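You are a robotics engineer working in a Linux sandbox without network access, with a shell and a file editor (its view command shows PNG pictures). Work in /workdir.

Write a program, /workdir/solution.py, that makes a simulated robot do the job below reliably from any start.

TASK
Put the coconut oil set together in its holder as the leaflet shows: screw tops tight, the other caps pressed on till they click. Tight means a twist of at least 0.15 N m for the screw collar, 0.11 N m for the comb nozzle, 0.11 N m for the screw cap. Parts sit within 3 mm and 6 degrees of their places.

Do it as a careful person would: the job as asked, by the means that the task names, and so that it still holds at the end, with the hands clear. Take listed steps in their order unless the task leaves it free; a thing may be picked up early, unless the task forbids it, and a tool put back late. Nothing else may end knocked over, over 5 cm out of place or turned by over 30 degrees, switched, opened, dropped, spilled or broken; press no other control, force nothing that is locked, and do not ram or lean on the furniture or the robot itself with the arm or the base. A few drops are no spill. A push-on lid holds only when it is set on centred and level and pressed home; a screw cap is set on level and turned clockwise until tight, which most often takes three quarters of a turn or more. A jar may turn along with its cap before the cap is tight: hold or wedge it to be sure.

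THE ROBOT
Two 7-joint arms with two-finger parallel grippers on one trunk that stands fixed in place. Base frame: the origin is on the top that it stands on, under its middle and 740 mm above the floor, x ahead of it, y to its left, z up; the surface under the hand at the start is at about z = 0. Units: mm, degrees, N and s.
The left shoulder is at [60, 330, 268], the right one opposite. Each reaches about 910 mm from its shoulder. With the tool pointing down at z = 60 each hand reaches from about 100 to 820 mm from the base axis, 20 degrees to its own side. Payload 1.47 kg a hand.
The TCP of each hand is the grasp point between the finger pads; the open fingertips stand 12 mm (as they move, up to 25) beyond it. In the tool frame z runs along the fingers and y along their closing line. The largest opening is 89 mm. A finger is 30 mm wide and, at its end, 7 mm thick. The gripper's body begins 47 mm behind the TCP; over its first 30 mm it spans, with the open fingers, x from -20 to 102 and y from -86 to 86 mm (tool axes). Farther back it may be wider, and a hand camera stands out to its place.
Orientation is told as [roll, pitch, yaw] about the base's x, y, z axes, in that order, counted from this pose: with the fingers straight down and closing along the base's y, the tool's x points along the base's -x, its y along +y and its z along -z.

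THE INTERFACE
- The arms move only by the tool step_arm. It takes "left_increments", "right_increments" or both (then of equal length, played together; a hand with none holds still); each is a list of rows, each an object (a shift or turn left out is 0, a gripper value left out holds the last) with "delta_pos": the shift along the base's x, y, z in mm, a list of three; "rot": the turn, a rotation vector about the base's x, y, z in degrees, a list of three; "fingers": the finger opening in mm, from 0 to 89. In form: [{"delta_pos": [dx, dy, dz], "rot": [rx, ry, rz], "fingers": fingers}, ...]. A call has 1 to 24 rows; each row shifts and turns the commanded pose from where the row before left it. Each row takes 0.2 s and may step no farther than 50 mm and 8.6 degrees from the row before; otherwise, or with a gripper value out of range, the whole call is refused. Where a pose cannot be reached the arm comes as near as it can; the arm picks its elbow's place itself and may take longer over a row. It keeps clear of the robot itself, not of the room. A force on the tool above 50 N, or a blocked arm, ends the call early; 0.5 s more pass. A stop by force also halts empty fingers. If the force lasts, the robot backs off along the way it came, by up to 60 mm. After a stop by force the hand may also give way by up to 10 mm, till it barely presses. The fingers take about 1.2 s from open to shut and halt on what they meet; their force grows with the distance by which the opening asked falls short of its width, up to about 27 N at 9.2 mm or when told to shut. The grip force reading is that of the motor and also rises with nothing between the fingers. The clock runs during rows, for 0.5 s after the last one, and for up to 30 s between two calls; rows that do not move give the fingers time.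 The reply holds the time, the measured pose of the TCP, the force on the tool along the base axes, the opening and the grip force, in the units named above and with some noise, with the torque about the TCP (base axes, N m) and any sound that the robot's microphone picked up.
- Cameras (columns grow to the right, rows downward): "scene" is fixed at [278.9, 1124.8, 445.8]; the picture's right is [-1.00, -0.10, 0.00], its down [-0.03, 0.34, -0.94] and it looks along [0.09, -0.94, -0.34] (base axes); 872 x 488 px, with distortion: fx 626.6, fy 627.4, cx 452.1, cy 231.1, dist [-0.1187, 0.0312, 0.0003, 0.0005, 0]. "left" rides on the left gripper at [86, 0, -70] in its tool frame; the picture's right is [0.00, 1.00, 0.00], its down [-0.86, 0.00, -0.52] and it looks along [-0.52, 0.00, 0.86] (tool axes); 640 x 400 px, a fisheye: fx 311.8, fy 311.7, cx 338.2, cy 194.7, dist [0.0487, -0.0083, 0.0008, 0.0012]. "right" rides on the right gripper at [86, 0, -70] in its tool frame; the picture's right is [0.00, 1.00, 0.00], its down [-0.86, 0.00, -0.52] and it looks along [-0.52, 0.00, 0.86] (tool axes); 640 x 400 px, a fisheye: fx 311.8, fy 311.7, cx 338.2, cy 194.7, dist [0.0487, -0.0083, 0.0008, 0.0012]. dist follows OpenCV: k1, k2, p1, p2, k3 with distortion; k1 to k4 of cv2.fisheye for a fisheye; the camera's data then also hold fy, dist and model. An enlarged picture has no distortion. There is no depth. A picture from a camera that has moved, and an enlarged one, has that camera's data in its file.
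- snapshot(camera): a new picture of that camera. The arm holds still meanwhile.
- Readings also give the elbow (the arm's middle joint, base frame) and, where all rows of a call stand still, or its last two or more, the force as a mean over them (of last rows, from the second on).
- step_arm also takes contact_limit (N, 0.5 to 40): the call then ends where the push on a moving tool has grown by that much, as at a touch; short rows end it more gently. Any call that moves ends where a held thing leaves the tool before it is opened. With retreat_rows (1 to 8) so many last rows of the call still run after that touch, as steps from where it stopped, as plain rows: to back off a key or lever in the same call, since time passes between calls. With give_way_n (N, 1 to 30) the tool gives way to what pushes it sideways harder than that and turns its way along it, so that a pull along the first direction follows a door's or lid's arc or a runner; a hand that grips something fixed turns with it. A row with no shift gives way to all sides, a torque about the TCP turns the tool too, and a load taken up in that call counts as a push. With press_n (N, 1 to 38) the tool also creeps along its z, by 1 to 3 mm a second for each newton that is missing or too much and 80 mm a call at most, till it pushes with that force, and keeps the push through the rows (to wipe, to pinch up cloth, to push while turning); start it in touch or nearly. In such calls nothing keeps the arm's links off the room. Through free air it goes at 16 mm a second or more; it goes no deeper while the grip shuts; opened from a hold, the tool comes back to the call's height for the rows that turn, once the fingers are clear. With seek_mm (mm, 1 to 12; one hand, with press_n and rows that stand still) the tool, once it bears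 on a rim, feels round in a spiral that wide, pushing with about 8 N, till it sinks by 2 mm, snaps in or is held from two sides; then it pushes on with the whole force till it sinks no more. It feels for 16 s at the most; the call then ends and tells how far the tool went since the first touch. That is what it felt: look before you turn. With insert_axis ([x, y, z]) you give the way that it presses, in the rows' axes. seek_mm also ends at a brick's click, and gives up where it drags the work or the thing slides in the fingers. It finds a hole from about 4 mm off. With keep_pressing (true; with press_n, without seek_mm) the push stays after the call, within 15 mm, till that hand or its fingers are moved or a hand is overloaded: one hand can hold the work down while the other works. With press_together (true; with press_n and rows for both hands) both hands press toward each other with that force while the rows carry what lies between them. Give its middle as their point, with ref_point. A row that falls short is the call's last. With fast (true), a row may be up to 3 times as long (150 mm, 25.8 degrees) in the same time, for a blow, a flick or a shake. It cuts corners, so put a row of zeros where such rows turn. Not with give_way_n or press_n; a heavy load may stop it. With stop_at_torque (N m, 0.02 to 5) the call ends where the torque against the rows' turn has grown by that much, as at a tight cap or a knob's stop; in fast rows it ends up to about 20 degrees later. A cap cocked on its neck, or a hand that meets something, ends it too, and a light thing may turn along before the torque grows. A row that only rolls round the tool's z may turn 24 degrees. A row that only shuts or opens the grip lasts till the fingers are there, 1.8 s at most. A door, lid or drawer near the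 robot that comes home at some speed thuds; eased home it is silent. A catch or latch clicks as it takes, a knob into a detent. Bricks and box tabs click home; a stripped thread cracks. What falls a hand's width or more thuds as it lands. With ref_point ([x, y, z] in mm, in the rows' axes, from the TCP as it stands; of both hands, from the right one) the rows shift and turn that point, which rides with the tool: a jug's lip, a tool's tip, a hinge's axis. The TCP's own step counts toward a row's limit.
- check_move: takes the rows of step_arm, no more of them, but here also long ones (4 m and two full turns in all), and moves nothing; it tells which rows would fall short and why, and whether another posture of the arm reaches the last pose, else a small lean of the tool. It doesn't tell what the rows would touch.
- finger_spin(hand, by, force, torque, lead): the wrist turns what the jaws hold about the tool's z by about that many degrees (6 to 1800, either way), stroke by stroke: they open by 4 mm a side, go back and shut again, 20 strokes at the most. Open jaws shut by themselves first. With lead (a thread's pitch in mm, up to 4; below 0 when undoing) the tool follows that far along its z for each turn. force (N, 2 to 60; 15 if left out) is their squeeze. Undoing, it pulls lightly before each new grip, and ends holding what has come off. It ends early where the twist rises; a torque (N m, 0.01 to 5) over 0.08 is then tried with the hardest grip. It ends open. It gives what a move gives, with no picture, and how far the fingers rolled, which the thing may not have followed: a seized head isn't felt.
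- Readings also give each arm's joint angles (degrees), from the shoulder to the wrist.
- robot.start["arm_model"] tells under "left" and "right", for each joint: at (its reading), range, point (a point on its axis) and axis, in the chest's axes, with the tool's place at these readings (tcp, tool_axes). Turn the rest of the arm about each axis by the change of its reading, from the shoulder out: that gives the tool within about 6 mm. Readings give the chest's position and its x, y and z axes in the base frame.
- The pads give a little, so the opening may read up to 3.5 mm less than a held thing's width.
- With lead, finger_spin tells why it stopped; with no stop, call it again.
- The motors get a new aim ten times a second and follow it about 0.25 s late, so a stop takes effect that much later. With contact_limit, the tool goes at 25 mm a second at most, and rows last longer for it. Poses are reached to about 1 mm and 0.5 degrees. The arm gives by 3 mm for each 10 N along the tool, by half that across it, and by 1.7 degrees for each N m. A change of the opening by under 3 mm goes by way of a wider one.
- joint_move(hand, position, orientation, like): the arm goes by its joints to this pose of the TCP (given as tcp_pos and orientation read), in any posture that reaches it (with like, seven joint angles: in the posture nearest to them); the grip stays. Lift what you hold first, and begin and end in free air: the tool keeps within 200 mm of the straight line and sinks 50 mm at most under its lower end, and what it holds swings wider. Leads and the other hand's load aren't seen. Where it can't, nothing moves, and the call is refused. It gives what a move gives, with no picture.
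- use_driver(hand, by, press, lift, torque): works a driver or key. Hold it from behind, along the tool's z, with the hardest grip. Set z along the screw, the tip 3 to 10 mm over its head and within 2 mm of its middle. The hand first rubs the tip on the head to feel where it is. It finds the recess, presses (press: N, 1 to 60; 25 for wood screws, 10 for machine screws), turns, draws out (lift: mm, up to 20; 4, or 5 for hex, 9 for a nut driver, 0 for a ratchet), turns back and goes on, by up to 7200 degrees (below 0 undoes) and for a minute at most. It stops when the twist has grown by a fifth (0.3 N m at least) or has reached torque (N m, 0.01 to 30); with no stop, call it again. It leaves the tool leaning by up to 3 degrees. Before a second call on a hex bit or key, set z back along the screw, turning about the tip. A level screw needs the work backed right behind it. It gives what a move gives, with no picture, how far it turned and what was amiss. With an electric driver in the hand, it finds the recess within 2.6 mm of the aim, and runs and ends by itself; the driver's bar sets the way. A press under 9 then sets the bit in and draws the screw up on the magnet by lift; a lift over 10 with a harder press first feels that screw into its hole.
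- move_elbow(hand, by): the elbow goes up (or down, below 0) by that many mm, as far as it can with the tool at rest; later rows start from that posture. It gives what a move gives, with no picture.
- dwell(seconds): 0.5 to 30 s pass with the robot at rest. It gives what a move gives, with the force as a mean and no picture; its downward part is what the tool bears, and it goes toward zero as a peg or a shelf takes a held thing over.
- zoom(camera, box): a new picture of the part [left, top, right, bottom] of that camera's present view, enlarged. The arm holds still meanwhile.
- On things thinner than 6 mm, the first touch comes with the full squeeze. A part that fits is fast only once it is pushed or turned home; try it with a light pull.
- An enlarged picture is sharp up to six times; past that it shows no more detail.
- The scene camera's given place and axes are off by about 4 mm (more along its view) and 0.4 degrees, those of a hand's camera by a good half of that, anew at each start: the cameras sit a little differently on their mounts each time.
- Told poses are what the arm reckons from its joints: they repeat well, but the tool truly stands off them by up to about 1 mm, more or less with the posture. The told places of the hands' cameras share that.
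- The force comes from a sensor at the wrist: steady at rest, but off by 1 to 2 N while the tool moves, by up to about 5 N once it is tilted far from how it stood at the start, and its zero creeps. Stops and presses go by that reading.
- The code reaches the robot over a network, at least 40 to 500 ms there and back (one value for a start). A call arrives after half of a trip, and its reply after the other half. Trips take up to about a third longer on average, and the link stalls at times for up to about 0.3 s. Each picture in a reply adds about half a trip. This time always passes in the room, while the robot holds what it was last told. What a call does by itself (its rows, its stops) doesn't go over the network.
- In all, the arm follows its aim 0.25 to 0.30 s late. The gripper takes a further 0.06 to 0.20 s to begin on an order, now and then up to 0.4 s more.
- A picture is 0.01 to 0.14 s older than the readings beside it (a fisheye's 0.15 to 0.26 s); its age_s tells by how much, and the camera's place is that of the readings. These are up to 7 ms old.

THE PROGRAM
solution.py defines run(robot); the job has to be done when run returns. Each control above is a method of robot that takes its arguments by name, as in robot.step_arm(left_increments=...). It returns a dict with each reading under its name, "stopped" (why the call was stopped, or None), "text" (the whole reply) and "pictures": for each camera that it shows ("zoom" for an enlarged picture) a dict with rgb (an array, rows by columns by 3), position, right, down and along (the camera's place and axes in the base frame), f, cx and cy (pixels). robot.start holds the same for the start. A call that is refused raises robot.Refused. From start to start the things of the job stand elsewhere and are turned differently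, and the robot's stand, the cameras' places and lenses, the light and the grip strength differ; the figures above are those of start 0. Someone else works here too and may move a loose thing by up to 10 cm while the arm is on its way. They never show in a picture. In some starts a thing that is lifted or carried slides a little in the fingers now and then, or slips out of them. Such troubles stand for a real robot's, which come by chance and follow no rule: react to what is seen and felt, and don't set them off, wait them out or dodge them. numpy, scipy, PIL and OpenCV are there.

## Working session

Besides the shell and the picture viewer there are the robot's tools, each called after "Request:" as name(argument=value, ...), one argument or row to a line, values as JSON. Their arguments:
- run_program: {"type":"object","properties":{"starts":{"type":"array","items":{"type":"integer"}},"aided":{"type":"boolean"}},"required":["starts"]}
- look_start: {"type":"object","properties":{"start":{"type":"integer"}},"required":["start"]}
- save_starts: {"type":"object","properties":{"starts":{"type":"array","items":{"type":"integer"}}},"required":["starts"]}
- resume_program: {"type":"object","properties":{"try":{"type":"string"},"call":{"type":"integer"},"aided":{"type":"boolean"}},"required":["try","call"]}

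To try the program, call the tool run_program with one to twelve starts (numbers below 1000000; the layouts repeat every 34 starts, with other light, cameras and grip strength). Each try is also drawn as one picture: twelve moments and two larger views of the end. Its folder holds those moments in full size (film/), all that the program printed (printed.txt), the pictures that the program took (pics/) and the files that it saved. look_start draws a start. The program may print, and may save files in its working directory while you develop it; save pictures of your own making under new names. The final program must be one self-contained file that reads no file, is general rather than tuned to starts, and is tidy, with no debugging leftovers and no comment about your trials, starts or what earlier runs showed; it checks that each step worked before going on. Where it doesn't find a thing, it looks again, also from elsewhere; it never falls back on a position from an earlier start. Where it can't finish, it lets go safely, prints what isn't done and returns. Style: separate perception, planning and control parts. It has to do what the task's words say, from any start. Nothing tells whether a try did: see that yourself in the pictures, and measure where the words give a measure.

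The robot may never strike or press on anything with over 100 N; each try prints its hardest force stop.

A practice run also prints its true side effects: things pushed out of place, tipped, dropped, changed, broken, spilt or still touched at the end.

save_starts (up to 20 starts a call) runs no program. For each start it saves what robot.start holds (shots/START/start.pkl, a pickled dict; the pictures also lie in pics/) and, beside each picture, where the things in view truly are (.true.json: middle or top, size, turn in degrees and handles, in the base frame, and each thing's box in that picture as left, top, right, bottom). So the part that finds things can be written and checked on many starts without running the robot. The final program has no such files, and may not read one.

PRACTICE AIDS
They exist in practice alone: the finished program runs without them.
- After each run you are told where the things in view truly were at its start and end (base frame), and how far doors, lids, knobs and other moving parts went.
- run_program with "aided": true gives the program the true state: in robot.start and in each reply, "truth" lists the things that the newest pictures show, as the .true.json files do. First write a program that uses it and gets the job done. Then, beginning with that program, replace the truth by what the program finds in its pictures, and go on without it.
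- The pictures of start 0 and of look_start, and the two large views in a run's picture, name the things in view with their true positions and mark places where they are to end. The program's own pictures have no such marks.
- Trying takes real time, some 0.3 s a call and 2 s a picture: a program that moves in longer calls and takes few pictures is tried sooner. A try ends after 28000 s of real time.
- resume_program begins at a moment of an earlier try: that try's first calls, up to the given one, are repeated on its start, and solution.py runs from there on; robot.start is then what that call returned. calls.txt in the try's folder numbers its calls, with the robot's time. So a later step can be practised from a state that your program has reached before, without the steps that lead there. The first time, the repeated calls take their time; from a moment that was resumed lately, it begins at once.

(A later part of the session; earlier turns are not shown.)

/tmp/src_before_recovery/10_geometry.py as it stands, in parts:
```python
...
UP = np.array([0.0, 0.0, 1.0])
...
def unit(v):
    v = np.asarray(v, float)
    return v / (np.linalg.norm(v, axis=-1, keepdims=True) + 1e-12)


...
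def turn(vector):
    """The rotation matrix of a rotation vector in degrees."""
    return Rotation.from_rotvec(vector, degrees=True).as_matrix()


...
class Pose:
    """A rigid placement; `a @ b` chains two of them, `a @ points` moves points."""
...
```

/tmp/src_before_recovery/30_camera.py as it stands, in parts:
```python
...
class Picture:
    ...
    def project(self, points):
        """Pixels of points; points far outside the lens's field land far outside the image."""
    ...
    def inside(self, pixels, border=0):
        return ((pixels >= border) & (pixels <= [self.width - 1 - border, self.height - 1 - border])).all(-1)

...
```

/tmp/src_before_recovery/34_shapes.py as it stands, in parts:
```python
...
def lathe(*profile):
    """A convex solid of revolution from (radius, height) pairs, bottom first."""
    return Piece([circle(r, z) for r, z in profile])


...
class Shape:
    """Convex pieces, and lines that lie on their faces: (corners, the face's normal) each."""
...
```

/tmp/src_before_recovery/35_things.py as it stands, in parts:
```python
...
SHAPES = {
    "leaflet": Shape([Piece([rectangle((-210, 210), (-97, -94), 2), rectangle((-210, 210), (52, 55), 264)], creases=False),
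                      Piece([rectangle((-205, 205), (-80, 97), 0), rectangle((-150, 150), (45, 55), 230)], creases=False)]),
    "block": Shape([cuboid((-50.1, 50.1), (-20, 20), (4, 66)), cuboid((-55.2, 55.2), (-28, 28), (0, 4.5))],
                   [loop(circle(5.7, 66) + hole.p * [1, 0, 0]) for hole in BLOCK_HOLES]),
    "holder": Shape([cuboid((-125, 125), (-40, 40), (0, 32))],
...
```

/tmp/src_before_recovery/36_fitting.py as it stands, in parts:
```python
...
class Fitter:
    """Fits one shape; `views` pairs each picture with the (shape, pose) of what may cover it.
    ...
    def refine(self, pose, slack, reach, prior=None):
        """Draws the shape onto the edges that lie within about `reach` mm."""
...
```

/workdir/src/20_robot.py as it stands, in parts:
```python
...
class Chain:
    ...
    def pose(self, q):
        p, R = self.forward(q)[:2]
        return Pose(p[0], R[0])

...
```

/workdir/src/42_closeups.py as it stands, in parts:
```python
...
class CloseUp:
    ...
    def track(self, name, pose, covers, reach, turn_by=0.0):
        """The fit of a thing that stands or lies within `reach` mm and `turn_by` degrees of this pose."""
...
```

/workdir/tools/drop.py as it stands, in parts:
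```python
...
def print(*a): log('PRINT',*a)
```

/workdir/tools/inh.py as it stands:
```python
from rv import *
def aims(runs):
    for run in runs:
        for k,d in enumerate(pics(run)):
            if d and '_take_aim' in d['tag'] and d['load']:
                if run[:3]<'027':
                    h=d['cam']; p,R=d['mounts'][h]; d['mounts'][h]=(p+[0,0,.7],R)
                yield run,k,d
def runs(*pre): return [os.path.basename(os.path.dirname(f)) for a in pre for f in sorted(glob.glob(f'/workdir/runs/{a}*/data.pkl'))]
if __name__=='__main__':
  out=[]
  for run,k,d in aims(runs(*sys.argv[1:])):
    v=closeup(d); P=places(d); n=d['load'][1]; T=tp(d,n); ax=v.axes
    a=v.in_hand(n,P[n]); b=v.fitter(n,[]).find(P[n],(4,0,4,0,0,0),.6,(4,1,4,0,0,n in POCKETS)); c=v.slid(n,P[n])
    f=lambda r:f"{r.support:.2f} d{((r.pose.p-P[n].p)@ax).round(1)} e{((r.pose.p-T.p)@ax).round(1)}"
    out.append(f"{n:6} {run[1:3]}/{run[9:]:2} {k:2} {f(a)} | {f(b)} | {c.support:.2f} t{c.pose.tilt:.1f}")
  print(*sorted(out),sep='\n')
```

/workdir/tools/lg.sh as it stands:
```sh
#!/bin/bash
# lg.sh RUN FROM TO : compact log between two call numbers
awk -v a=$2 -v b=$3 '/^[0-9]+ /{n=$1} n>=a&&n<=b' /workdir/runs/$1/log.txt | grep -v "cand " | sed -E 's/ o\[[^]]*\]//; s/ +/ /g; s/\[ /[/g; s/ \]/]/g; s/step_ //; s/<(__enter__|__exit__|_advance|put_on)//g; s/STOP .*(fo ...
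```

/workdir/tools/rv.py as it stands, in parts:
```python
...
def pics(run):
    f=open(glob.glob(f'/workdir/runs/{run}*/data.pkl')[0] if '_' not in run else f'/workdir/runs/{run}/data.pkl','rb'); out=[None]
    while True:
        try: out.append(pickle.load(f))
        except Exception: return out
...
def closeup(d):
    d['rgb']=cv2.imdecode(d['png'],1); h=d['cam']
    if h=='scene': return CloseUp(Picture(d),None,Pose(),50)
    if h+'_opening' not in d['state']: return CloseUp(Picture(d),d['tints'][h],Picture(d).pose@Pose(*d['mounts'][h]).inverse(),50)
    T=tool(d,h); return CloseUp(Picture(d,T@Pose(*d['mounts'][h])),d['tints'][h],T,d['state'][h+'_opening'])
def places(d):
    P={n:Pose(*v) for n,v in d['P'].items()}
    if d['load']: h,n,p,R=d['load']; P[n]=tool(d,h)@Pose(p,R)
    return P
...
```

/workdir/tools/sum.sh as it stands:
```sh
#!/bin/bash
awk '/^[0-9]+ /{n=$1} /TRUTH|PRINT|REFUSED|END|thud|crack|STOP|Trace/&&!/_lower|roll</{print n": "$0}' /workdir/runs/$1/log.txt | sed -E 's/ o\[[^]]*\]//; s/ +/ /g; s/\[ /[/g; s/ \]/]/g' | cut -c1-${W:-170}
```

Request:
run_program(
  starts=[23,24,26,28,29,30,31,32],
  aided=true,
)

```text
start 23: the program ran to its end; ended at 1765 s after 997 calls; force stops 0; side effects: none; picture: runs/033_start23/film.png
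truly, at the start (base frame, mm): marble bottle holder middle [218.0, 210.0, 16.0], turned -133.0 degrees; brown square bottle middle [337.0, 210.0, 44.0], turned -127.0 degrees; white square bottle middle [440.0, 211.0, 49.0], turned -172.0 degrees; blue square bottle middle [439.0, 520.0, 36.0], turned -114.0 degrees; pump middle [231.0, 40.0, 50.0], turned -135.0 degrees; screw collar middle [410.0, 320.0, 10.0], turned -122.0 degrees; pump button middle [291.0, 160.0, 8.0], turned -118.0 degrees; pump hood middle [393.0, 102.0, 17.0], turned -55.0 degrees; comb nozzle middle [560.0, 269.0, 36.0], turned -128.0 degrees; tip cap middle [492.0, 174.0, 8.0], turned 82.0 degrees; roller ball insert middle [241.0, 112.0, 10.0], turned 54.0 degrees; screw cap middle [387.0, 164.0, 15.0], turned -78.0 degrees; leaflet middle [633.0, 90.0, 133.0], turned -139.0 degrees
truly, at the end (base frame, mm): marble bottle holder middle [218.0, 210.0, 16.0], turned -133.0 degrees; brown square bottle middle [274.0, 269.0, 52.0], turned -44.0 degrees; white square bottle middle [218.0, 209.0, 57.0], turned 137.0 degrees; blue square bottle middle [165.0, 153.0, 44.0], turned 135.0 degrees; pump middle [273.0, 270.0, 79.0], turned -142.0 degrees; screw collar middle [274.0, 269.0, 95.0], turned 49.0 degrees; pump button middle [273.0, 270.0, 122.0], turned -52.0 degrees; pump hood middle [274.0, 269.0, 117.0], turned -30.0 degrees; comb nozzle middle [215.0, 207.0, 131.0], turned -149.0 degrees; tip cap middle [462.0, 450.0, 8.0], turned 112.0 degrees; screw cap middle [165.0, 153.0, 83.0], turned -152.0 degrees; leaflet middle [633.0, 90.0, 133.0], turned -139.0 degrees
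MISSING {'tip'}

start 24: the program ran to its end; ended at 1158 s after 655 calls; force stops 0; side effects: none; picture: runs/033_start24/film.png
truly, at the start (base frame, mm): marble bottle holder middle [372.0, -275.0, 16.0], turned 44.0 degrees; brown square bottle middle [473.0, -404.0, 44.0], turned -98.0 degrees; white square bottle middle [296.0, -119.0, 49.0], turned 13.0 degrees; blue square bottle middle [174.0, -293.0, 36.0], turned 29.0 degrees; pump middle [526.0, -335.0, 50.0], turned -45.0 degrees; screw collar middle [289.0, -436.0, 10.0], turned 70.0 degrees; pump button middle [412.0, -418.0, 8.0], turned 132.0 degrees; pump hood middle [360.0, -491.0, 17.0], turned 68.0 degrees; comb nozzle middle [195.0, -103.0, 36.0], turned -78.0 degrees; tip cap middle [142.0, 32.0, 8.0], turned -96.0 degrees; roller ball insert middle [632.0, -443.0, 10.0], turned 129.0 degrees; screw cap middle [575.0, -578.0, 15.0], turned 144.0 degrees; leaflet middle [578.0, -42.0, 133.0], turned -55.0 degrees
truly, at the end (base frame, mm): marble bottle holder middle [372.0, -275.0, 16.0], turned 44.0 degrees; brown square bottle middle [313.0, -332.0, 52.0], turned 43.0 degrees; white square bottle middle [372.0, -275.0, 57.0], turned 43.0 degrees; blue square bottle middle [428.0, -221.0, 44.0], turned -47.0 degrees; pump middle [312.0, -332.0, 79.0], turned 74.0 degrees; screw collar middle [313.0, -332.0, 95.0], turned -38.0 degrees; pump button middle [432.0, -286.0, 8.0], turned 144.0 degrees; pump hood middle [313.0, -332.0, 117.0], turned 92.0 degrees; comb nozzle middle [375.0, -277.0, 131.0], turned -30.0 degrees; tip cap middle [372.0, -275.0, 165.0], turned 131.0 degrees; screw cap middle [428.0, -221.0, 83.0], turned -33.0 degrees; leaflet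 middle [578.0, -42.0, 133.0], turned -55.0 degrees
MISSING {'button'}

start 26: the program ran to its end; ended at 732 s after 420 calls; force stops 0; side effects: none; picture: runs/033_start26/film.png
truly, at the start (base frame, mm): marble bottle holder middle [370.0, -229.0, 16.0], turned 128.0 degrees; brown square bottle middle [174.0, -190.0, 44.0], turned -117.0 degrees; white square bottle middle [486.0, -142.0, 49.0], turned -3.0 degrees; blue square bottle middle [179.0, -78.0, 36.0], turned 61.0 degrees; pump middle [526.0, -335.0, 50.0], turned -45.0 degrees; screw collar middle [486.0, -417.0, 10.0], turned -113.0 degrees; pump button middle [442.0, -182.0, 8.0], turned 7.0 degrees; pump hood middle [357.0, -441.0, 17.0], turned -13.0 degrees; comb nozzle middle [176.0, 24.0, 36.0], turned 46.0 degrees; tip cap middle [218.0, -278.0, 8.0], turned 84.0 degrees; roller ball insert middle [656.0, -432.0, 10.0], turned 13.0 degrees; screw cap middle [321.0, -396.0, 15.0], turned 170.0 degrees; leaflet middle [569.0, -16.0, 133.0], turned -43.0 degrees
truly, at the end (base frame, mm): marble bottle holder middle [370.0, -229.0, 16.0], turned 128.0 degrees; brown square bottle middle [420.0, -294.0, 52.0], turned 37.0 degrees; white square bottle middle [370.0, -229.0, 57.0], turned 37.0 degrees; blue square bottle middle [322.0, -168.0, 44.0], turned 36.0 degrees; screw collar middle [420.0, -294.0, 95.0], turned 44.0 degrees; pump button middle [421.0, -294.0, 122.0], turned 50.0 degrees; pump hood middle [420.0, -294.0, 117.0], turned 7.0 degrees; comb nozzle middle [369.0, -233.0, 131.0], turned -109.0 degrees; tip cap middle [370.0, -229.0, 165.0], turned 124.0 degrees; screw cap middle [322.0, -168.0, 83.0], turned 31.0 degrees; leaflet middle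 [569.0, -16.0, 133.0], turned -43.0 degrees
MISSING set()

start 28: the program ran to its end; ended at 809 s after 455 calls; force stops 0; side effects: none; picture: runs/033_start28/film.png
truly, at the start (base frame, mm): marble bottle holder middle [445.0, -180.0, 16.0], turned -8.0 degrees; brown square bottle middle [370.0, -19.0, 44.0], turned -38.0 degrees; white square bottle middle [327.0, -285.0, 49.0], turned -126.0 degrees; blue square bottle middle [122.0, -125.0, 36.0], turned -167.0 degrees; pump middle [526.0, -335.0, 50.0], turned -45.0 degrees; screw collar middle [595.0, -282.0, 10.0], turned -29.0 degrees; pump button middle [314.0, -387.0, 8.0], turned -79.0 degrees; pump hood middle [736.0, -443.0, 17.0], turned -125.0 degrees; comb nozzle middle [269.0, -37.0, 36.0], turned 163.0 degrees; tip cap middle [78.0, -40.0, 8.0], turned 154.0 degrees; roller ball insert middle [412.0, -400.0, 10.0], turned -48.0 degrees; screw cap middle [456.0, -543.0, 15.0], turned 18.0 degrees; leaflet middle [573.0, 5.0, 133.0], turned -46.0 degrees
truly, at the end (base frame, mm): marble bottle holder middle [445.0, -180.0, 16.0], turned -8.0 degrees; brown square bottle middle [363.0, -169.0, 52.0], turned -99.0 degrees; white square bottle middle [445.0, -181.0, 57.0], turned 81.0 degrees; blue square bottle middle [522.0, -191.0, 44.0], turned -99.0 degrees; pump middle [364.0, -170.0, 79.0], turned 41.0 degrees; screw collar middle [363.0, -169.0, 95.0], turned 52.0 degrees; pump button middle [364.0, -170.0, 122.0], turned -42.0 degrees; pump hood middle [363.0, -169.0, 117.0], turned -76.0 degrees; comb nozzle middle [448.0, -181.0, 131.0], turned -12.0 degrees; tip cap middle [445.0, -181.0, 165.0], turned 111.0 degrees; screw cap middle [522.0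, -191.0, 83.0], turned -152.0 degrees; leaflet middle [573.0, 5.0, 133.0], turned -46.0 degrees
MISSING set()

start 29: the program ran to its end; ended at 799 s after 437 calls; force stops 0; side effects: none; picture: runs/033_start29/film.png
truly, at the start (base frame, mm): marble bottle holder middle [385.0, 313.0, 16.0], turned -67.0 degrees; brown square bottle middle [499.0, 186.0, 44.0], turned 138.0 degrees; white square bottle middle [276.0, 223.0, 49.0], turned 45.0 degrees; blue square bottle middle [590.0, 239.0, 36.0], turned 123.0 degrees; pump middle [231.0, 40.0, 50.0], turned -135.0 degrees; screw collar middle [411.0, 74.0, 10.0], turned -47.0 degrees; pump button middle [95.0, 69.0, 8.0], turned -78.0 degrees; pump hood middle [273.0, 102.0, 17.0], turned -144.0 degrees; comb nozzle middle [771.0, 340.0, 36.0], turned 123.0 degrees; tip cap middle [534.0, 460.0, 8.0], turned -57.0 degrees; roller ball insert middle [312.0, 162.0, 10.0], turned 14.0 degrees; screw cap middle [54.0, 186.0, 15.0], turned -130.0 degrees; leaflet middle [536.0, -6.0, 133.0], turned -133.0 degrees
truly, at the end (base frame, mm): marble bottle holder middle [385.0, 313.0, 16.0], turned -67.0 degrees; brown square bottle middle [354.0, 388.0, 52.0], turned -158.0 degrees; white square bottle middle [385.0, 313.0, 57.0], turned 22.0 degrees; blue square bottle middle [415.0, 241.0, 44.0], turned -69.0 degrees; pump middle [354.0, 388.0, 79.0], turned -37.0 degrees; screw collar middle [354.0, 388.0, 95.0], turned -56.0 degrees; pump button middle [354.0, 388.0, 122.0], turned -51.0 degrees; pump hood middle [354.0, 388.0, 117.0], turned -26.0 degrees; comb nozzle middle [388.0, 311.0, 131.0], turned -36.0 degrees; tip cap middle [385.0, 313.0, 165.0], turned -83.0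 degrees; screw cap middle [415.0, 241.0, 83.0], turned 178.0 degrees; leaflet middle [536.0, -6.0, 133.0], turned -133.0 degrees
MISSING set()

start 30: the program ran to its end; ended at 1865 s after 1041 calls; force stops 0; side effects: none; picture: runs/033_start30/film.png
truly, at the start (base frame, mm): marble bottle holder middle [337.0, 248.0, 16.0], turned -137.0 degrees; brown square bottle middle [257.0, 337.0, 44.0], turned -28.0 degrees; white square bottle middle [441.0, 127.0, 49.0], turned 31.0 degrees; blue square bottle middle [253.0, 427.0, 36.0], turned -146.0 degrees; pump middle [231.0, 40.0, 50.0], turned -135.0 degrees; screw collar middle [335.0, 111.0, 10.0], turned 120.0 degrees; pump button middle [170.0, 85.0, 8.0], turned -84.0 degrees; pump hood middle [207.0, 262.0, 17.0], turned -123.0 degrees; comb nozzle middle [526.0, 318.0, 36.0], turned -41.0 degrees; tip cap middle [402.0, 189.0, 8.0], turned -32.0 degrees; roller ball insert middle [23.0, -83.0, 10.0], turned -40.0 degrees; screw cap middle [223.0, 110.0, 15.0], turned -165.0 degrees; leaflet middle [540.0, 4.0, 133.0], turned -133.0 degrees
truly, at the end (base frame, mm): marble bottle holder middle [337.0, 248.0, 16.0], turned -137.0 degrees; brown square bottle middle [397.0, 303.0, 52.0], turned -48.0 degrees; white square bottle middle [337.0, 249.0, 57.0], turned 43.0 degrees; blue square bottle middle [280.0, 195.0, 44.0], turned 41.0 degrees; screw collar middle [397.0, 303.0, 95.0], turned 110.0 degrees; pump button middle [398.0, 303.0, 122.0], turned 30.0 degrees; pump hood middle [397.0, 303.0, 117.0], turned -126.0 degrees; comb nozzle middle [335.0, 251.0, 131.0], turned 134.0 degrees; tip cap middle [316.0, 5.0, 8.0], turned 117.0 degrees; screw cap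 middle [280.0, 195.0, 83.0], turned -165.0 degrees; leaflet middle [540.0, 4.0, 133.0], turned -133.0 degrees
MISSING {'tip'}

start 31: the program ran to its end; ended at 1477 s after 772 calls; force stops 0; side effects: none; picture: runs/033_start31/film.png
truly, at the start (base frame, mm): marble bottle holder middle [357.0, -205.0, 16.0], turned -48.0 degrees; brown square bottle middle [199.0, -83.0, 44.0], turned 101.0 degrees; white square bottle middle [204.0, -185.0, 49.0], turned 133.0 degrees; blue square bottle middle [327.0, 73.0, 36.0], turned 158.0 degrees; pump middle [526.0, -335.0, 50.0], turned -45.0 degrees; screw collar middle [670.0, -476.0, 10.0], turned 22.0 degrees; pump button middle [468.0, -201.0, 8.0], turned -52.0 degrees; pump hood middle [217.0, -300.0, 17.0], turned -11.0 degrees; comb nozzle middle [375.0, -70.0, 36.0], turned 82.0 degrees; tip cap middle [92.0, -83.0, 8.0], turned -1.0 degrees; roller ball insert middle [369.0, -485.0, 10.0], turned -17.0 degrees; screw cap middle [470.0, -392.0, 15.0], turned -58.0 degrees; leaflet middle [582.0, -61.0, 133.0], turned -45.0 degrees
truly, at the end (base frame, mm): marble bottle holder middle [356.0, -205.0, 16.0], turned -48.0 degrees; brown square bottle middle [301.0, -144.0, 52.0], turned 132.0 degrees; white square bottle middle [356.0, -205.0, 57.0], turned -139.0 degrees; blue square bottle middle [408.0, -263.0, 44.0], turned -139.0 degrees; pump middle [301.0, -143.0, 79.0], turned 45.0 degrees; screw collar middle [301.0, -144.0, 95.0], turned -159.0 degrees; pump button middle [301.0, -143.0, 122.0], turned -69.0 degrees; pump hood middle [301.0, -144.0, 117.0], turned -49.0 degrees; comb nozzle middle [352.0, -203.0, 131.0], turned 162.0 degrees; tip cap middle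 [356.0, -205.0, 165.0], turned -47.0 degrees; screw cap middle [408.0, -263.0, 83.0], turned -116.0 degrees; leaflet middle [582.0, -61.0, 133.0], turned -45.0 degrees
MISSING set()

start 32: the program ran to its end; ended at 1079 s after 581 calls; force stops 0; side effects: none; picture: runs/033_start32/film.png
truly, at the start (base frame, mm): marble bottle holder middle [350.0, -299.0, 16.0], turned -122.0 degrees; brown square bottle middle [273.0, -214.0, 44.0], turned -82.0 degrees; white square bottle middle [85.0, -124.0, 49.0], turned -131.0 degrees; blue square bottle middle [86.0, 85.0, 36.0], turned -101.0 degrees; pump middle [526.0, -335.0, 50.0], turned -45.0 degrees; screw collar middle [691.0, -508.0, 10.0], turned 118.0 degrees; pump button middle [471.0, -180.0, 8.0], turned 52.0 degrees; pump hood middle [549.0, -641.0, 17.0], turned -144.0 degrees; comb nozzle middle [203.0, -181.0, 36.0], turned -12.0 degrees; tip cap middle [310.0, -154.0, 8.0], turned -55.0 degrees; roller ball insert middle [563.0, -283.0, 10.0], turned 15.0 degrees; screw cap middle [313.0, -95.0, 15.0], turned -30.0 degrees; leaflet middle [616.0, -112.0, 133.0], turned -44.0 degrees
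truly, at the end (base frame, mm): marble bottle holder middle [350.0, -299.0, 16.0], turned -122.0 degrees; brown square bottle middle [395.0, -229.0, 52.0], turned -32.0 degrees; white square bottle middle [350.0, -298.0, 57.0], turned -123.0 degrees; blue square bottle middle [309.0, -365.0, 44.0], turned -34.0 degrees; pump middle [394.0, -229.0, 79.0], turned -42.0 degrees; screw collar middle [395.0, -229.0, 95.0], turned -80.0 degrees; pump button middle [394.0, -229.0, 122.0], turned 2.0 degrees; pump hood middle [395.0, -229.0, 117.0], turned 65.0 degrees; comb nozzle middle [351.0, -295.0, 131.0], turned 80.0 degrees; tip cap middle [350.0, -298.0, 165.0], turned -75.0 degrees; screw cap middle [309.0, -365.0, 83.0], turned 57.0 degrees; leaflet middle [616.0, -112.0, 133.0], turned -44.0 degrees
MISSING set()
```

```bash
cd /workdir; for r in 23 24 26 28 29 30 31 32; do echo == $r; W=110 tools/sum.sh 033_start$r | grep -v "TRUTH\|REFUSED\|thud" | sed 's/PRINT //' | uniq -f1 -c | sed 's/^ *1 //; s/^ *//' | head -40; done
```

```text
== 23
32: DROP brown [342. 211.6 193.3]
32: brown bottle: dropped
49: 49 74s step_ l line<_hovering<__enter__ p[395. 167.6 92.2] F[-1.1 1. 3.2] Mz -0.01 w 56.0 STOP stopped in 
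50: brown bottle: the left arm was stopped on its way
54: 54 88s step_ r line<_hovering<__enter__ p[394.4 168.3 92.3] F[-0.6 -0.2 0.9] Mz 0.00 w 56.4 STOP stopped i
55: brown bottle: the right arm was stopped on its way
59: 59 101s step_ l line<_hovering<__enter__ p[395. 167.5 92.6] F[-0.9 0.7 3.] Mz 0.00 w 56.0 STOP stopped in 
60: brown bottle: the left arm was stopped on its way
66: brown bottle: it is not where it was
134: DROP white [426.9 224.6 200.8]
134: white bottle: dropped
242: DROP roller [232.3 112.1 154.3]
242: roller ball insert: dropped
302: screw cap: it is not where it was
375: DROP collar [351.2 270.9 180.]
375: screw collar: dropped
444: DROP nozzle [570.1 275.7 150.7]
444: comb nozzle: dropped
524: DROP tip [379.3 168.4 213.1]
524: tip cap: dropped
10 590: tip cap: it came down on a rim
922: DEADEND the tip cap does not get home
938: DROP button [298.1 199.6 172.5]
938: pump button: dropped
971: DROP hood [404.5 97.1 159.2]
971: pump hood: dropped
996: END calls 996 pics 125 cpu 100 real 1980 MB 280
== 24
95: 95 172s step_ r _push_in<_insert<_bring_home p[428.7 -222.6 68.6] F[-1.7 -1.5 5.9] Mz 0.01 w 28.0 miss[-0.
110: DROP pump [389.4 -342.4 236.6]
110: pump: dropped
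160: DROP roller [623.6 -438.3 156.4]
160: roller ball insert: dropped
258: 258 471s step_ r _hovering<__enter__<fit p[279.5 -410.6 157.6] F[-0.1 -0.3 -0.1] Mz 0.01 w 35.5 HEARD thu
259: DROP collar [279.6 -410.7 157.6]
259: screw collar: dropped
427: DROP button [408.1 -418. 150.]
427: pump button: dropped
634: DEADEND the pump button is not to be found
653: END calls 653 pics 237 cpu 242 real 1459 MB 284
== 26
110: DROP pump [532.3 -343.9 209.]
110: pump: dropped
145: DROP roller [646.8 -422.1 157.7]
145: roller ball insert: dropped
170: roller ball insert: it is not where it was
242: DROP collar [456.8 -381.7 159.7]
242: screw collar: dropped
361: DROP button [437.9 -181.5 149.8]
361: pump button: dropped
420: END calls 420 pics 85 cpu 54 real 861 MB 270
== 28
43: 43 62s step_ r _push_in<_insert<_bring_home p[363.3 -168.8 79.8] F[-1. -0.5 3.5] Mz 0.00 w 42.0 miss[-0.4 
58: DROP white [368. -260.5 210.3]
58: white bottle: dropped
148: 148 267s step_ r fingers<_hovering<__enter__ p[533.6 -349.6 209.7] F[0.4 0. -0.3] Mz -0.02 w 0.0 HEARD th
148: DROP pump [533.6 -349.6 209.7]
148: pump: dropped
166: pump: the fingers did not get it
297: DROP nozzle [318.3 -72.4 164.8]
297: comb nozzle: dropped
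336: comb nozzle: its comb is in the way of the fingers
453: END calls 453 pics 87 cpu 72 real 942 MB 271
== 29
93: DROP pump [368.4 211.9 215.5]
93: pump: dropped
203: DROP collar [425. 85.7 149.9]
203: screw collar: dropped
249: screw collar: it slipped out of the fingers
349: DROP tip [514. 444.1 161.3]
349: tip cap: dropped
378: pump button: it is not where it was
437: END calls 437 pics 88 cpu 57 real 954 MB 272
== 30
40: DROP brown [303.6 310. 195.5]
40: brown bottle: dropped
177: DROP pump [350.8 162.7 214.5]
177: pump: dropped
206: pump: it is not where it was
239: 239 454s step_ l _hovering<__enter__<set_down p[71.8 -73.7 160.2] F[0.5 -0.1 -0.2] Mz 0.03 w 24.4 HEARD t
240: DROP roller [72.1 -73.8 160.2]
240: roller ball insert: dropped
299: screw cap: it is not where it was
313: DROP cap [278.7 60.4 154.6]
313: screw cap: dropped
400: DROP collar [392. 221.4 171.9]
400: screw collar: dropped
482: DROP nozzle [404.8 253.9 182.2]
482: comb nozzle: dropped
506: comb nozzle: it is not where it was
531: comb nozzle: its comb is in the way of the fingers
580: tip cap: it is not where it was
595: DROP tip [424.2 153.3 160.8]
595: tip cap: dropped
8 682: tip cap: it came down on a rim
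941: DEADEND the tip cap does not get home
957: DROP button [172. 84.1 150.4]
957: pump button: dropped
1037: END calls 1037 pics 141 cpu 158 real 2047 MB 272
== 31
61: 61 109s step_ l line<_hovering<__enter__ p[357.7 -206. 200.9] F[-0.4 0.6 -0.2] Mz -0.02 w 0.0 STOP stopped
63: white bottle: it slipped out of the fingers
106: 106 203s step_ r _hovering<__exit__<take p[197. -11.2 139.8] F[-0.4 -0.1 0.2] Mz -0.08 w 0.0 STOP stopped
108: white bottle: it slipped out of the fingers
136: 136 268s step_ l _hovering<__exit__<take p[301.3 -8. 195.3] F[-0.3 0.4 0.5] Mz -0.02 w 0.0 STOP stopped i
138: white bottle: it slipped out of the fingers
2 149: white bottle: it is not where it was
218: blue bottle: it is not where it was
280: DROP pump [400.9 -197.6 226.7]
280: pump: dropped
2 312: pump: it is not where it was
387: pump: it came down on a rim
424: DROP cap [454.5 -345.8 159.3]
424: screw cap: dropped
494: 494 951s joint r _hop<joints<_reach p[525.5 -227.3 213.6] F[-1.5 3.2 0.9] Mz -0.01 w 0.0 dq 70 STOP stopp
2 494: screw collar: it slipped out of the fingers
597: DROP nozzle [379.8 -80.2 155.8]
597: comb nozzle: dropped
701: DROP tip [87.9 -94.2 149.8]
701: tip cap: dropped
771: END calls 771 pics 162 cpu 140 real 1572 MB 278
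== 32
84: DROP blue [78. 80.3 182.5]
84: blue bottle: dropped
126: 126 238s step_ r _hovering<__exit__<take p[425.9 -555.9 183.3] F[0.1 0.5 -0.5] Mz 0.01 w 0.0 STOP stopped
128: blue bottle: it slipped out of the fingers
177: DROP pump [508.4 -321.4 209.8]
177: pump: dropped
214: pump: it has slid in the fingers
253: DROP cap [339.4 -219.4 163.7]
253: screw cap: dropped
455: DROP button [440. -189. 154.8]
455: pump button: dropped
490: DROP hood [481.8 -328.1 209.]
490: pump hood: dropped
503: 503 932s joint r _hop<joints<_reach p[438.4 -578.1 148.] F[0.4 1. 0.5] Mz 0.02 w 0.0 dq 5 STOP stopped (r
503: pump hood: it slipped out of the fingers
517: 517 957s joint r _hop<joints<_reach p[464.7 -564.6 175.9] F[2.1 1.4 1.7] Mz 0.05 w 0.0 dq 112 STOP stoppe
517: pump hood: it slipped out of the fingers
578: END calls 578 pics 107 cpu 71 real 1183 MB 272
```

```bash
cd /workdir && W=170 tools/lg.sh 033_start23 30 70 | grep -v "joint\|snaps" | cut -c1-170; echo; W=170 tools/lg.sh 033_start23 524 560 | grep "TRUTH\|bears\|fit\|pic\|PRINT"
```

```text
30 43s r _hovering<take p[337.2 209.4 193.7] F[0. -0.2 -1.2] Mz 0.02 w 42.0
 TRUTH moved cap [387. 164. 15.] -> [401. 150. 15.] [0.0, 30.0] -77.0
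31 45s r _hovering<fit p[342.1 211.7 193.5] F[-0.2 0.1 -0.1] Mz 0.02 w 51.2 HEARD thud
32 46s r fingers<_hovering p[342. 211.6 193.3] F[-0.3 0.1 -0.1] Mz 0.01 w 0.0
PRINT DROP brown [342. 211.6 193.3]
PRINT brown bottle: dropped
33 48s r fingers<check_load p[342. 211.7 193.3] F[-0.3 0.1 -0.2] Mz 0.02 w 49.2
37 0s zoom l look<_close_up<_examine pic25
 bears brown identify<_examine<search False sup 0.13/247 col 0.32 tilt 0 at[273. 268.6 13.6] true[-128. 115.6 -15.4] -1.3
40 0s zoom r look<_close_up<_examine pic27
 bears brown identify<_examine<search False sup 0.18/241 col 0.31 tilt 0 at[274.3 269.2 9.7] true[-126.7 116.2 -19.3] -1.2
46 0s zoom l look<_close_up<_examine pic30
 bears brown identify<_examine<search True sup 0.49/121 col 0.46 tilt 90 at[396.3 171.9 21.] true[-4.7 18.9 -8.] -5.8
47 69s l fingers<take p[234.1 123.4 249.9] F[0.2 0. -0.] Mz 0.00 w 56.0
49 74s l line<_hovering p[395. 167.6 92.2] F[-1.1 1. 3.2] Mz -0.01 w 56.0 STOP force on the tool changed
50 76s l _hovering<take p[394.8 167.5 161.1] F[0. 0.1 -0.2] Mz -0.01 w 56.0
PRINT brown bottle: the left arm was stopped on its way
51 78s r fingers<take p[286.7 -290.2 437.5] F[-0.3 -0.2 0.3] Mz 0.01 w 56.4
54 88s r line<_hovering p[394.4 168.3 92.3] F[-0.6 -0.2 0.9] Mz 0.00 w 56.4 STOP force on the tool changed
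55 90s r _hovering<take p[393.9 169.7 160.6] F[-0.1 -0.4 -0.2] Mz 0.03 w 56.4
PRINT brown bottle: the right arm was stopped on its way
56 92s l fingers<take p[463.5 400.6 377.9] F[0.1 0. -0.2] Mz 0.00 w 56.0
59 101s l line<_hovering p[395. 167.5 92.6] F[-0.9 0.7 3.] Mz 0.00 w 56.0 STOP force on the tool changed
 TRUTH moved brown [402. 152. 50.] -> [384. 199. 21.] [0.0, 42.0] -123.0
 TRUTH moved cap [402. 150. 15.] -> [490. 105. 15.] [-4.0, 34.0] 110.0
60 102s l _hovering<take p[394.1 167.4 160.7] F[-0.1 0.1 0.2] Mz 0.00 w 56.0
PRINT brown bottle: the left arm was stopped on its way
 TRUTH moved cap [490. 105. 15.] -> [428. 160. 11.] [-3.0, 26.0] 136.0
61 106s r fingers<take p[415.2 -124.8 378.] F[-0.3 -0.5 0.] Mz 0.01 w 88.4
64 114s r line<_hovering p[402.4 155.5 74.4] F[0.1 -0.6 0.4] Mz 0.02 w 88.4
65 0s zoom r look<_look_at<_aim_at pic31
 fit brown track<_aim_at<_grip sup 0.26/196 d[-0.4 10.3 0.] r[0. -0. 13.7] true[-22.4 -9.7 21.] -1.2
66 116s r _hovering<take p[402.2 154.9 152.9] F[0. -0.6 0.2] Mz 0.02 w 88.4
PRINT brown bottle: it is not where it was
70 0s zoom r look<_close_up<_examine pic35
 bears brown identify<_examine<search True sup 0.81/269 col 0.31 tilt 90 at[347.8 223.7 21.] true[-36.2 24.7 21.] -0.3

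PRINT DROP tip [379.3 168.4 213.1]
PRINT tip cap: dropped
526 0s snaps s view<search<_find pic94
527 0s snaps l glance<view<search pic95
528 0s snaps r glance<view<search pic96
529 0s zoom l look<_close_up<_examine pic97
 bears tip identify<_examine<search True sup 0.85/300 col 0.83 tilt 90 at[364.1 179.7 6.4] true[-7.9 0.7 9.4]
534 0s zoom r look<_look_at<_aim_at pic98
 fit tip track<_aim_at<_grip sup 0.85/300 d[1.1 0.5 0.] r[-0. -0. 0.2] true[-6.8 0.2 9.4]
 TRUTH moved tip [325. -93. 13.] -> [325. -93. 8.] [0.0, 16.0] 24.0
550 0s zoom l look<_look_at<_aim_at pic99
 fit tip track<_aim_at<_grip sup 0.81/300 d[-1.6 0.4 0.] r[0. 0. 0.] true[-1.3 -0. 0.]
556 0s zoom l look<_take_aim<fit pic100
 fit tip in_hand<_take_aim<fit sup 0.88/197 d[-0.4 -0.1 0.] r[0. 0. 0.] true[-1.8 -0.1 -0.2]
 fit tip in_hand<_take_aim<fit sup 0.92/193 d[0. -0.1 0.5] r[0. 0. 0.] true[-1.4 -0.1 0.3]
 fit nozzle track<_take_aim<fit sup 0.61/222 d[-0.2 -0.1 0.] r[0. 0. 0.] true[-0.1 -0.5 -0.] -5.8
```

```bash
cd /workdir && W=170 tools/lg.sh 033_start30 595 650 | grep "TRUTH\|bears\|fit \|pic\|PRINT"; echo; awk '/^[0-9]+ /{n=$1} n>=427&&n<=480' runs/033_start24/log.txt | grep "TRUTH\|bears\|cand\|zoom" | cut -c1-140 | head -40
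```

```text
PRINT DROP tip [424.2 153.3 160.8]
PRINT tip cap: dropped
597 0s snaps s view<search<_find pic112
598 0s snaps l glance<view<search pic113
599 0s snaps r glance<view<search pic114
600 0s zoom l look<_close_up<_examine pic115
 bears tip identify<_examine<search True sup 0.73/300 col 1.00 tilt 90 at[416.5 43.6 6.4] true[-8.5 -2.4 7.4]
608 0s zoom r look<_look_at<_aim_at pic116
 fit tip track<_aim_at<_grip sup 0.56/300 d[-0.6 -1.2 0.] r[-0. 0. 0.4] true[3. 6.9 7.4]
624 0s zoom l look<_look_at<_aim_at pic117
 fit tip track<_aim_at<_grip sup 0.79/300 d[-0.1 -0.5 0.] r[-0. -0. 1.3] true[7.7 -0.6 7.5]
640 0s zoom r look<_look_at<_aim_at pic118
 fit tip track<_aim_at<_grip sup 0.82/300 d[-1. -1.3 0.] r[0. 0. 0.] true[-1.1 -0.3 0.]
648 0s zoom r look<_take_aim<fit pic119
 fit tip in_hand<_take_aim<fit sup 0.89/183 d[-0.1 -0. 0.] r[0. 0. 0.] true[-1.7 -0.3 0.9]
 fit tip in_hand<_take_aim<fit sup 0.90/182 d[0.1 -0. 0.2] r[0. 0. 0.] true[-1.5 -0.3 1.1]
 fit nozzle track<_take_aim<fit sup 0.59/186 d[-0.8 0.1 0.] r[0. 0. 0.] true[-1. -0.1 -0.] 5.1

   cand button 0.82(5) 0.79(155) 0.78(135) 0.74(71)
432 0s zoom r look<_close_up<_examine pic78
   bears button identify<_examine<search False sup 0.00/0 col 0.00 tilt 0 at[ 312.5 -331.2  113.2] true[-119.5  -45.2  117.2]
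   cand button 0.84(5) 0.79(155) 0.78(135) 0.74(71)
   cand button 0.84(5) 0.80(158) 0.80(141) 0.75(71)
437 0s zoom l look<_close_up<_examine pic81
   bears button identify<_examine<search False sup 0.23/300 col 0.00 tilt 0 at[ 312.1 -331.3  106. ] true[-119.9  -45.3  110. ]
   cand button 0.85(5) 0.75(67) 0.51(161) 0.50(148)
441 0s zoom r look<_close_up<_examine pic83
   bears button identify<_examine<search False sup 0.88/36 col 0.00 tilt 0 at[ 332.4 -343.5   32. ] true[-99.6 -57.5  36. ]
442 0s zoom r look<_close_up<_examine pic84
   bears button identify<_examine<search False sup 0.69/164 col 0.00 tilt 90 at[ 307.3 -315.9   39.9] true[-124.7  -29.9   43.9]
443 0s zoom r look<_close_up<_examine pic85
   bears button identify<_examine<search False sup 0.72/31 col 0.00 tilt 35 at[ 391.3 -311.    36.5] true[-40.7 -25.   40.5]
444 0s zoom r look<_close_up<_examine pic86
   bears button identify<_examine<search False sup 0.42/48 col 0.01 tilt 0 at[ 355.4 -265.1   32. ] true[-76.6  20.9  36. ]
445 0s zoom r look<_close_up<_examine pic87
   bears button identify<_examine<search False sup 0.62/90 col 0.00 tilt 63 at[ 398.6 -291.3   39.1] true[-33.4  -5.3  43.1]
446 0s zoom r look<_close_up<_examine pic88
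   bears button identify<_examine<search False sup 0.73/131 col 0.00 tilt 43 at[ 371.  -258.1   37.3] true[-61.   27.9  41.3]
447 0s zoom r look<_close_up<_examine pic89
   bears button identify<_examine<search False sup 0.30/177 col 0.79 tilt 0 at[ 424.2 -277.8   32. ] true[-7.8  8.2 36. ]
448 0s zoom r look<_close_up<_examine pic90
   bears button identify<_examine<search False sup 0.77/155 col 0.00 tilt 90 at[ 424.2 -216.    39.9] true[-7.8 70.  43.9]
449 0s zoom r look<_close_up<_examine pic91
   bears button identify<_examine<search False sup 0.39/300 col 0.00 tilt 90 at[ 480.7 -212.8   39.9] true[48.7 73.2 43.9]
450 0s zoom r look<_close_up<_examine pic92
   bears button identify<_examine<search False sup 0.78/156 col 0.00 tilt 90 at[ 424.1 -216.1   39.9] true[-7.9 69.9 43.9]
   cand button 0.84(6) 0.68(137) 0.61(104) 0.55(67)
453 0s zoom r look<_close_up<_examine pic94
   bears button identify<_examine<search False sup 0.19/300 col 0.00 tilt 0 at[ 312.9 -331.7  111.4] true[-119.1  -45.7  115.4]
454 0s zoom r look<_close_up<_examine pic95
   bears button identify<_examine<search False sup 0.70/277 col 0.00 tilt 61 at[ 318.3 -370.1   38.9] true[-113.7  -84.1   42.9]
455 0s zoom r look<_close_up<_examine pic96
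   bears button identify<_examine<search False sup 0.70/189 col 0.00 tilt 62 at[ 275.4 -324.7   39. ] true[-156.6  -38.7   43. ]
456 0s zoom r look<_close_up<_examine pic97
   bears button identify<_examine<search False sup 0.54/91 col 0.00 tilt 28 at[ 334.1 -332.1   35.7] true[-97.9 -46.1  39.7]
457 0s zoom r look<_close_up<_examine pic98
   bears button identify<_examine<search False sup 0.90/78 col 0.00 tilt 90 at[ 309.2 -306.8   39.9] true[-122.8  -20.8   43.9]
458 0s zoom r look<_close_up<_examine pic99
```

```bash
cd /workdir && cat tools/rv.py | head -50; rm -f view/a.png; python3 - <<'EOF'
import sys; sys.path.insert(0,'/workdir/tools')
from inh import *
ims=[];labs=[]
for run,ks in (('033_start23',(97,98,99,100)),('033_start30',(115,116,117,118))):
    D=pics(run)
    for k in ks:
        d=D[k]; v=closeup(d); c=np.array(d['T']['tip']['centre']); P=places(d)
        if 'tip' in P: c=P['tip']@SHAPES['tip'].middle
        px=v.picture.project(c).astype(int); s=v.picture.focus[0]/np.linalg.norm(c-v.picture.pose.p); h=int(18*s)
        im=cv2.getRectSubPix(v.picture.rgb,(2*h,2*h),tuple(map(float,px))); ims.append(cv2.resize(im,(300,300),interpolation=cv2.INTER_CUBIC)); labs.append(f'{run[9:]}/{k} {s:.1f}')
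im=np.vstack([np.hstack(ims[:4]),np.hstack(ims[4:])]); cv2.imwrite('view/a.png',im[...,::-1]); print(labs)
EOF
```

```text
"""rv.py RUN pic[:name,name] ... -> view/a.png ; names are drawn at the believed place, NAME! at the true one"""
from side import *
import os
def pics(run):
    f=open(glob.glob(f'/workdir/runs/{run}*/data.pkl')[0] if '_' not in run else f'/workdir/runs/{run}/data.pkl','rb'); out=[None]
    while True:
        try: out.append(pickle.load(f))
        except Exception: return out
def tp(d,n):
    t=d['T'][n]; P=Pose.upright([*t['centre'][:2],t['foot_top_z'][0]],t['yaw']); return P@Pose([-3.5,0,0]) if n=='nozzle' else P
def closeup(d):
    d['rgb']=cv2.imdecode(d['png'],1); h=d['cam']
    if h=='scene': return CloseUp(Picture(d),None,Pose(),50)
    if h+'_opening' not in d['state']: return CloseUp(Picture(d),d['tints'][h],Picture(d).pose@Pose(*d['mounts'][h]).inverse(),50)
    T=tool(d,h); return CloseUp(Picture(d,T@Pose(*d['mounts'][h])),d['tints'][h],T,d['state'][h+'_opening'])
def places(d):
    P={n:Pose(*v) for n,v in d['P'].items()}
    if d['load']: h,n,p,R=d['load']; P[n]=tool(d,h)@Pose(p,R)
    return P
if __name__=='__main__':
    ims=[];labs=[]; scale=float(os.environ.get('S',.6))
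    for a in sys.argv[1:]:
        if '_' in a: D=pics(a); continue
        k,names=(a.split(':')+[''])[:2]; d=D[int(k)]; v=closeup(d); P=places(d)
        ims.append(draw(v.picture,[(SHAPES[n.strip('!')],tp(d,n[:-1]) if n[-1]=='!' else P[n]) for n in names.split(',') if n],v.hand,count=150)); labs.append(a)
    cv2.imwrite('/workdir/view/a.png',montage(ims,min(len(ims),int(os.environ.get('C',3))),scale,labs))
['23/97 6.1', '23/98 10.7', '23/99 12.3', '23/100 13.2', '30/115 6.2', '30/116 11.3', '30/117 11.5', '30/118 12.1']
```

View /workdir/view/a.png

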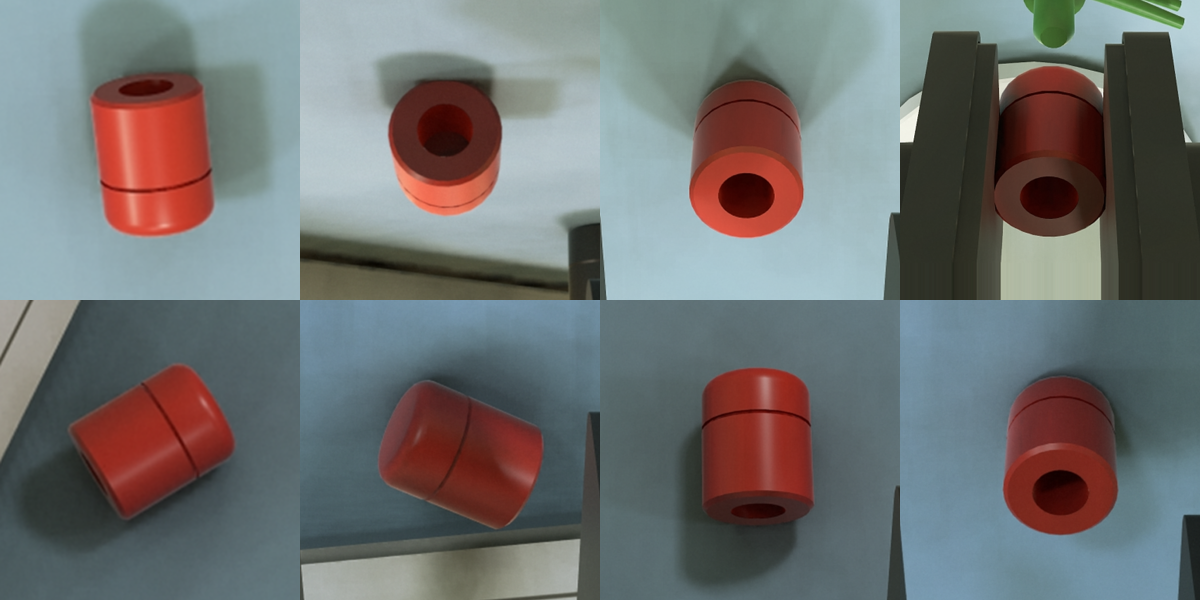

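```bash
cd /workdir && cat > tools/mouth.py <<'EOF'
from inh import *
MO={'cap':8.5,'tip':3.2,'button':2.3,'hood':10.7}
def flip(n,p): return p@Pose(UP*SHAPES[n].height,turn([180,0,0]))
rows={n:[] for n in MO}; ims={n:[] for n in MO}
for run in runs(*sys.argv[1:]):
    for k,d in enumerate(pics(run)):
        if not d or not('_grip' in d['tag'] or '_aim_at' in d['tag']) : continue
        P=places(d); v=None
        for n in MO:
            if n not in P or P[n].p[2]>60: continue
            v=v or closeup(d); mid=P[n]@SHAPES[n].middle
            if np.linalg.norm(v.picture.project(mid)-v.picture.centre)>1e9 or not v.picture.inside(v.picture.project(mid),150): continue
            f=v.track(n,P[n],[],12,12)
            if f.support<.33: continue
            F=max((f.pose,flip(n,f.pose)),key=lambda p:-p.R[:,2]@(v.picture.pose.p-p.p)); fac=-F.R[:,2]@unit(v.picture.pose.p-F.p)
            sh=Shape([lathe((MO[n],0),(MO[n],.05))]); s=Fitter(sh,[(v.picture,v.hand)],F.R).refine(F,(.7,.7,0,0,0,0),.7).support
            sc=v.picture.focus[0]/np.linalg.norm(mid-v.picture.pose.p); h=int(SHAPES[n].height*.8*sc)
            im=cv2.resize(cv2.getRectSubPix(v.picture.rgb,(2*h,2*h),tuple(map(float,v.picture.project(mid)))),(120,120),interpolation=cv2.INTER_AREA)[...,::-1].copy()
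            cv2.putText(im,f'{s:.2f} f{fac:.1f}',(2,12),0,.42,(0,255,255),1); rows[n].append((s,fac,F is f.pose,im))
out=[]
for n in MO:
    r=sorted(rows[n],key=lambda x:-x[0]); print(n,len(r),' '.join(f'{x[0]:.2f}'+'*'*x[2] for x in r))
    t=[x[3] for x in r[:10]]; out.append(np.hstack(t+[t[0]*0]*(10-len(t))))
cv2.imwrite('/workdir/view/a.png',np.vstack(out))
EOF
rm -f view/a.png; OMP_NUM_THREADS=1 python3 tools/mouth.py 029 030 033
```

```text
cap 34 0.95* 0.42 0.26 0.26 0.24 0.22 0.21 0.18 0.17 0.17 0.14 0.11 0.11 0.11 0.11 0.09 0.08 0.08 0.08 0.08 0.07 0.06 0.06 0.06 0.05 0.04 0.04 0.04 0.03 0.02 0.02 0.01 0.00 0.00
tip 37 1.00 0.99 0.97* 0.96 0.85 0.80 0.60 0.44 0.44* 0.42 0.36 0.35 0.34 0.34 0.32 0.32 0.29 0.21 0.13 0.11 0.04 0.04 0.04 0.03 0.03 0.03 0.03 0.03 0.03 0.03 0.02 0.02 0.02 0.02 0.02 0.02 0.01
button 28 0.06 0.06 0.05 0.05 0.05 0.04 0.04 0.04 0.04 0.04 0.04 0.04 0.03 0.03 0.03 0.03 0.03 0.03 0.03 0.03 0.03 0.03 0.02 0.02 0.02 0.02 0.01 0.01
hood 29 0.61* 0.28 0.21 0.17 0.17 0.15 0.15 0.14 0.13 0.08 0.06 0.05 0.05 0.04 0.03 0.03 0.03 0.03 0.03 0.03 0.02 0.02 0.02 0.02 0.02 0.02 0.02 0.01 0.01
```

View /workdir/view/a.png

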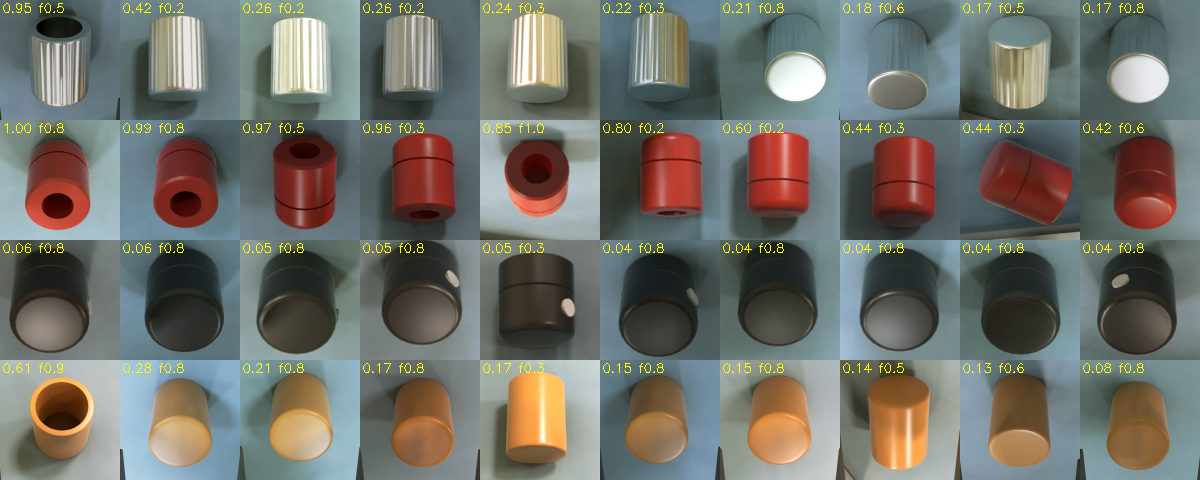

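```bash
cd /workdir && rm -f view/a.png; OMP_NUM_THREADS=1 python3 - <<'EOF'
import sys; sys.path.insert(0,'/workdir/tools')
from inh import *
ims=[]
for run in runs('030','033'):
    cnt=0
    for k,d in enumerate(pics(run)):
        if not d or not('_close_up' in d['tag'] or '_aim_at' in d['tag'] or '_grip' in d['tag']) or 'button' not in d['T']: continue
        t=d['T']['button']; lo,hi=t['foot_top_z']; c=np.array(t['centre'])
        if abs(lo)<1 or c[2]>60: continue
        v=closeup(d); px=v.picture.project(c); s=v.picture.focus[0]/np.linalg.norm(c-v.picture.pose.p)
        if not v.picture.inside(px,50) or s<2.5 or cnt>=8: continue
        h=int(15*s); im=cv2.resize(cv2.getRectSubPix(v.picture.rgb,(2*h,2*h),tuple(map(float,px))),(150,150),interpolation=cv2.INTER_CUBIC)[...,::-1].copy()
        cv2.putText(im,f'{run[1:3]}/{run[9:]}/{k}',(2,12),0,.42,(0,255,255),1); ims.append(im); cnt+=1
ims+=[ims[0]*0]*(-len(ims)%8)
cv2.imwrite('view/a.png',np.vstack([np.hstack(ims[i:i+8]) for i in range(0,len(ims),8)]))
EOF
```

```text
(no output)
```

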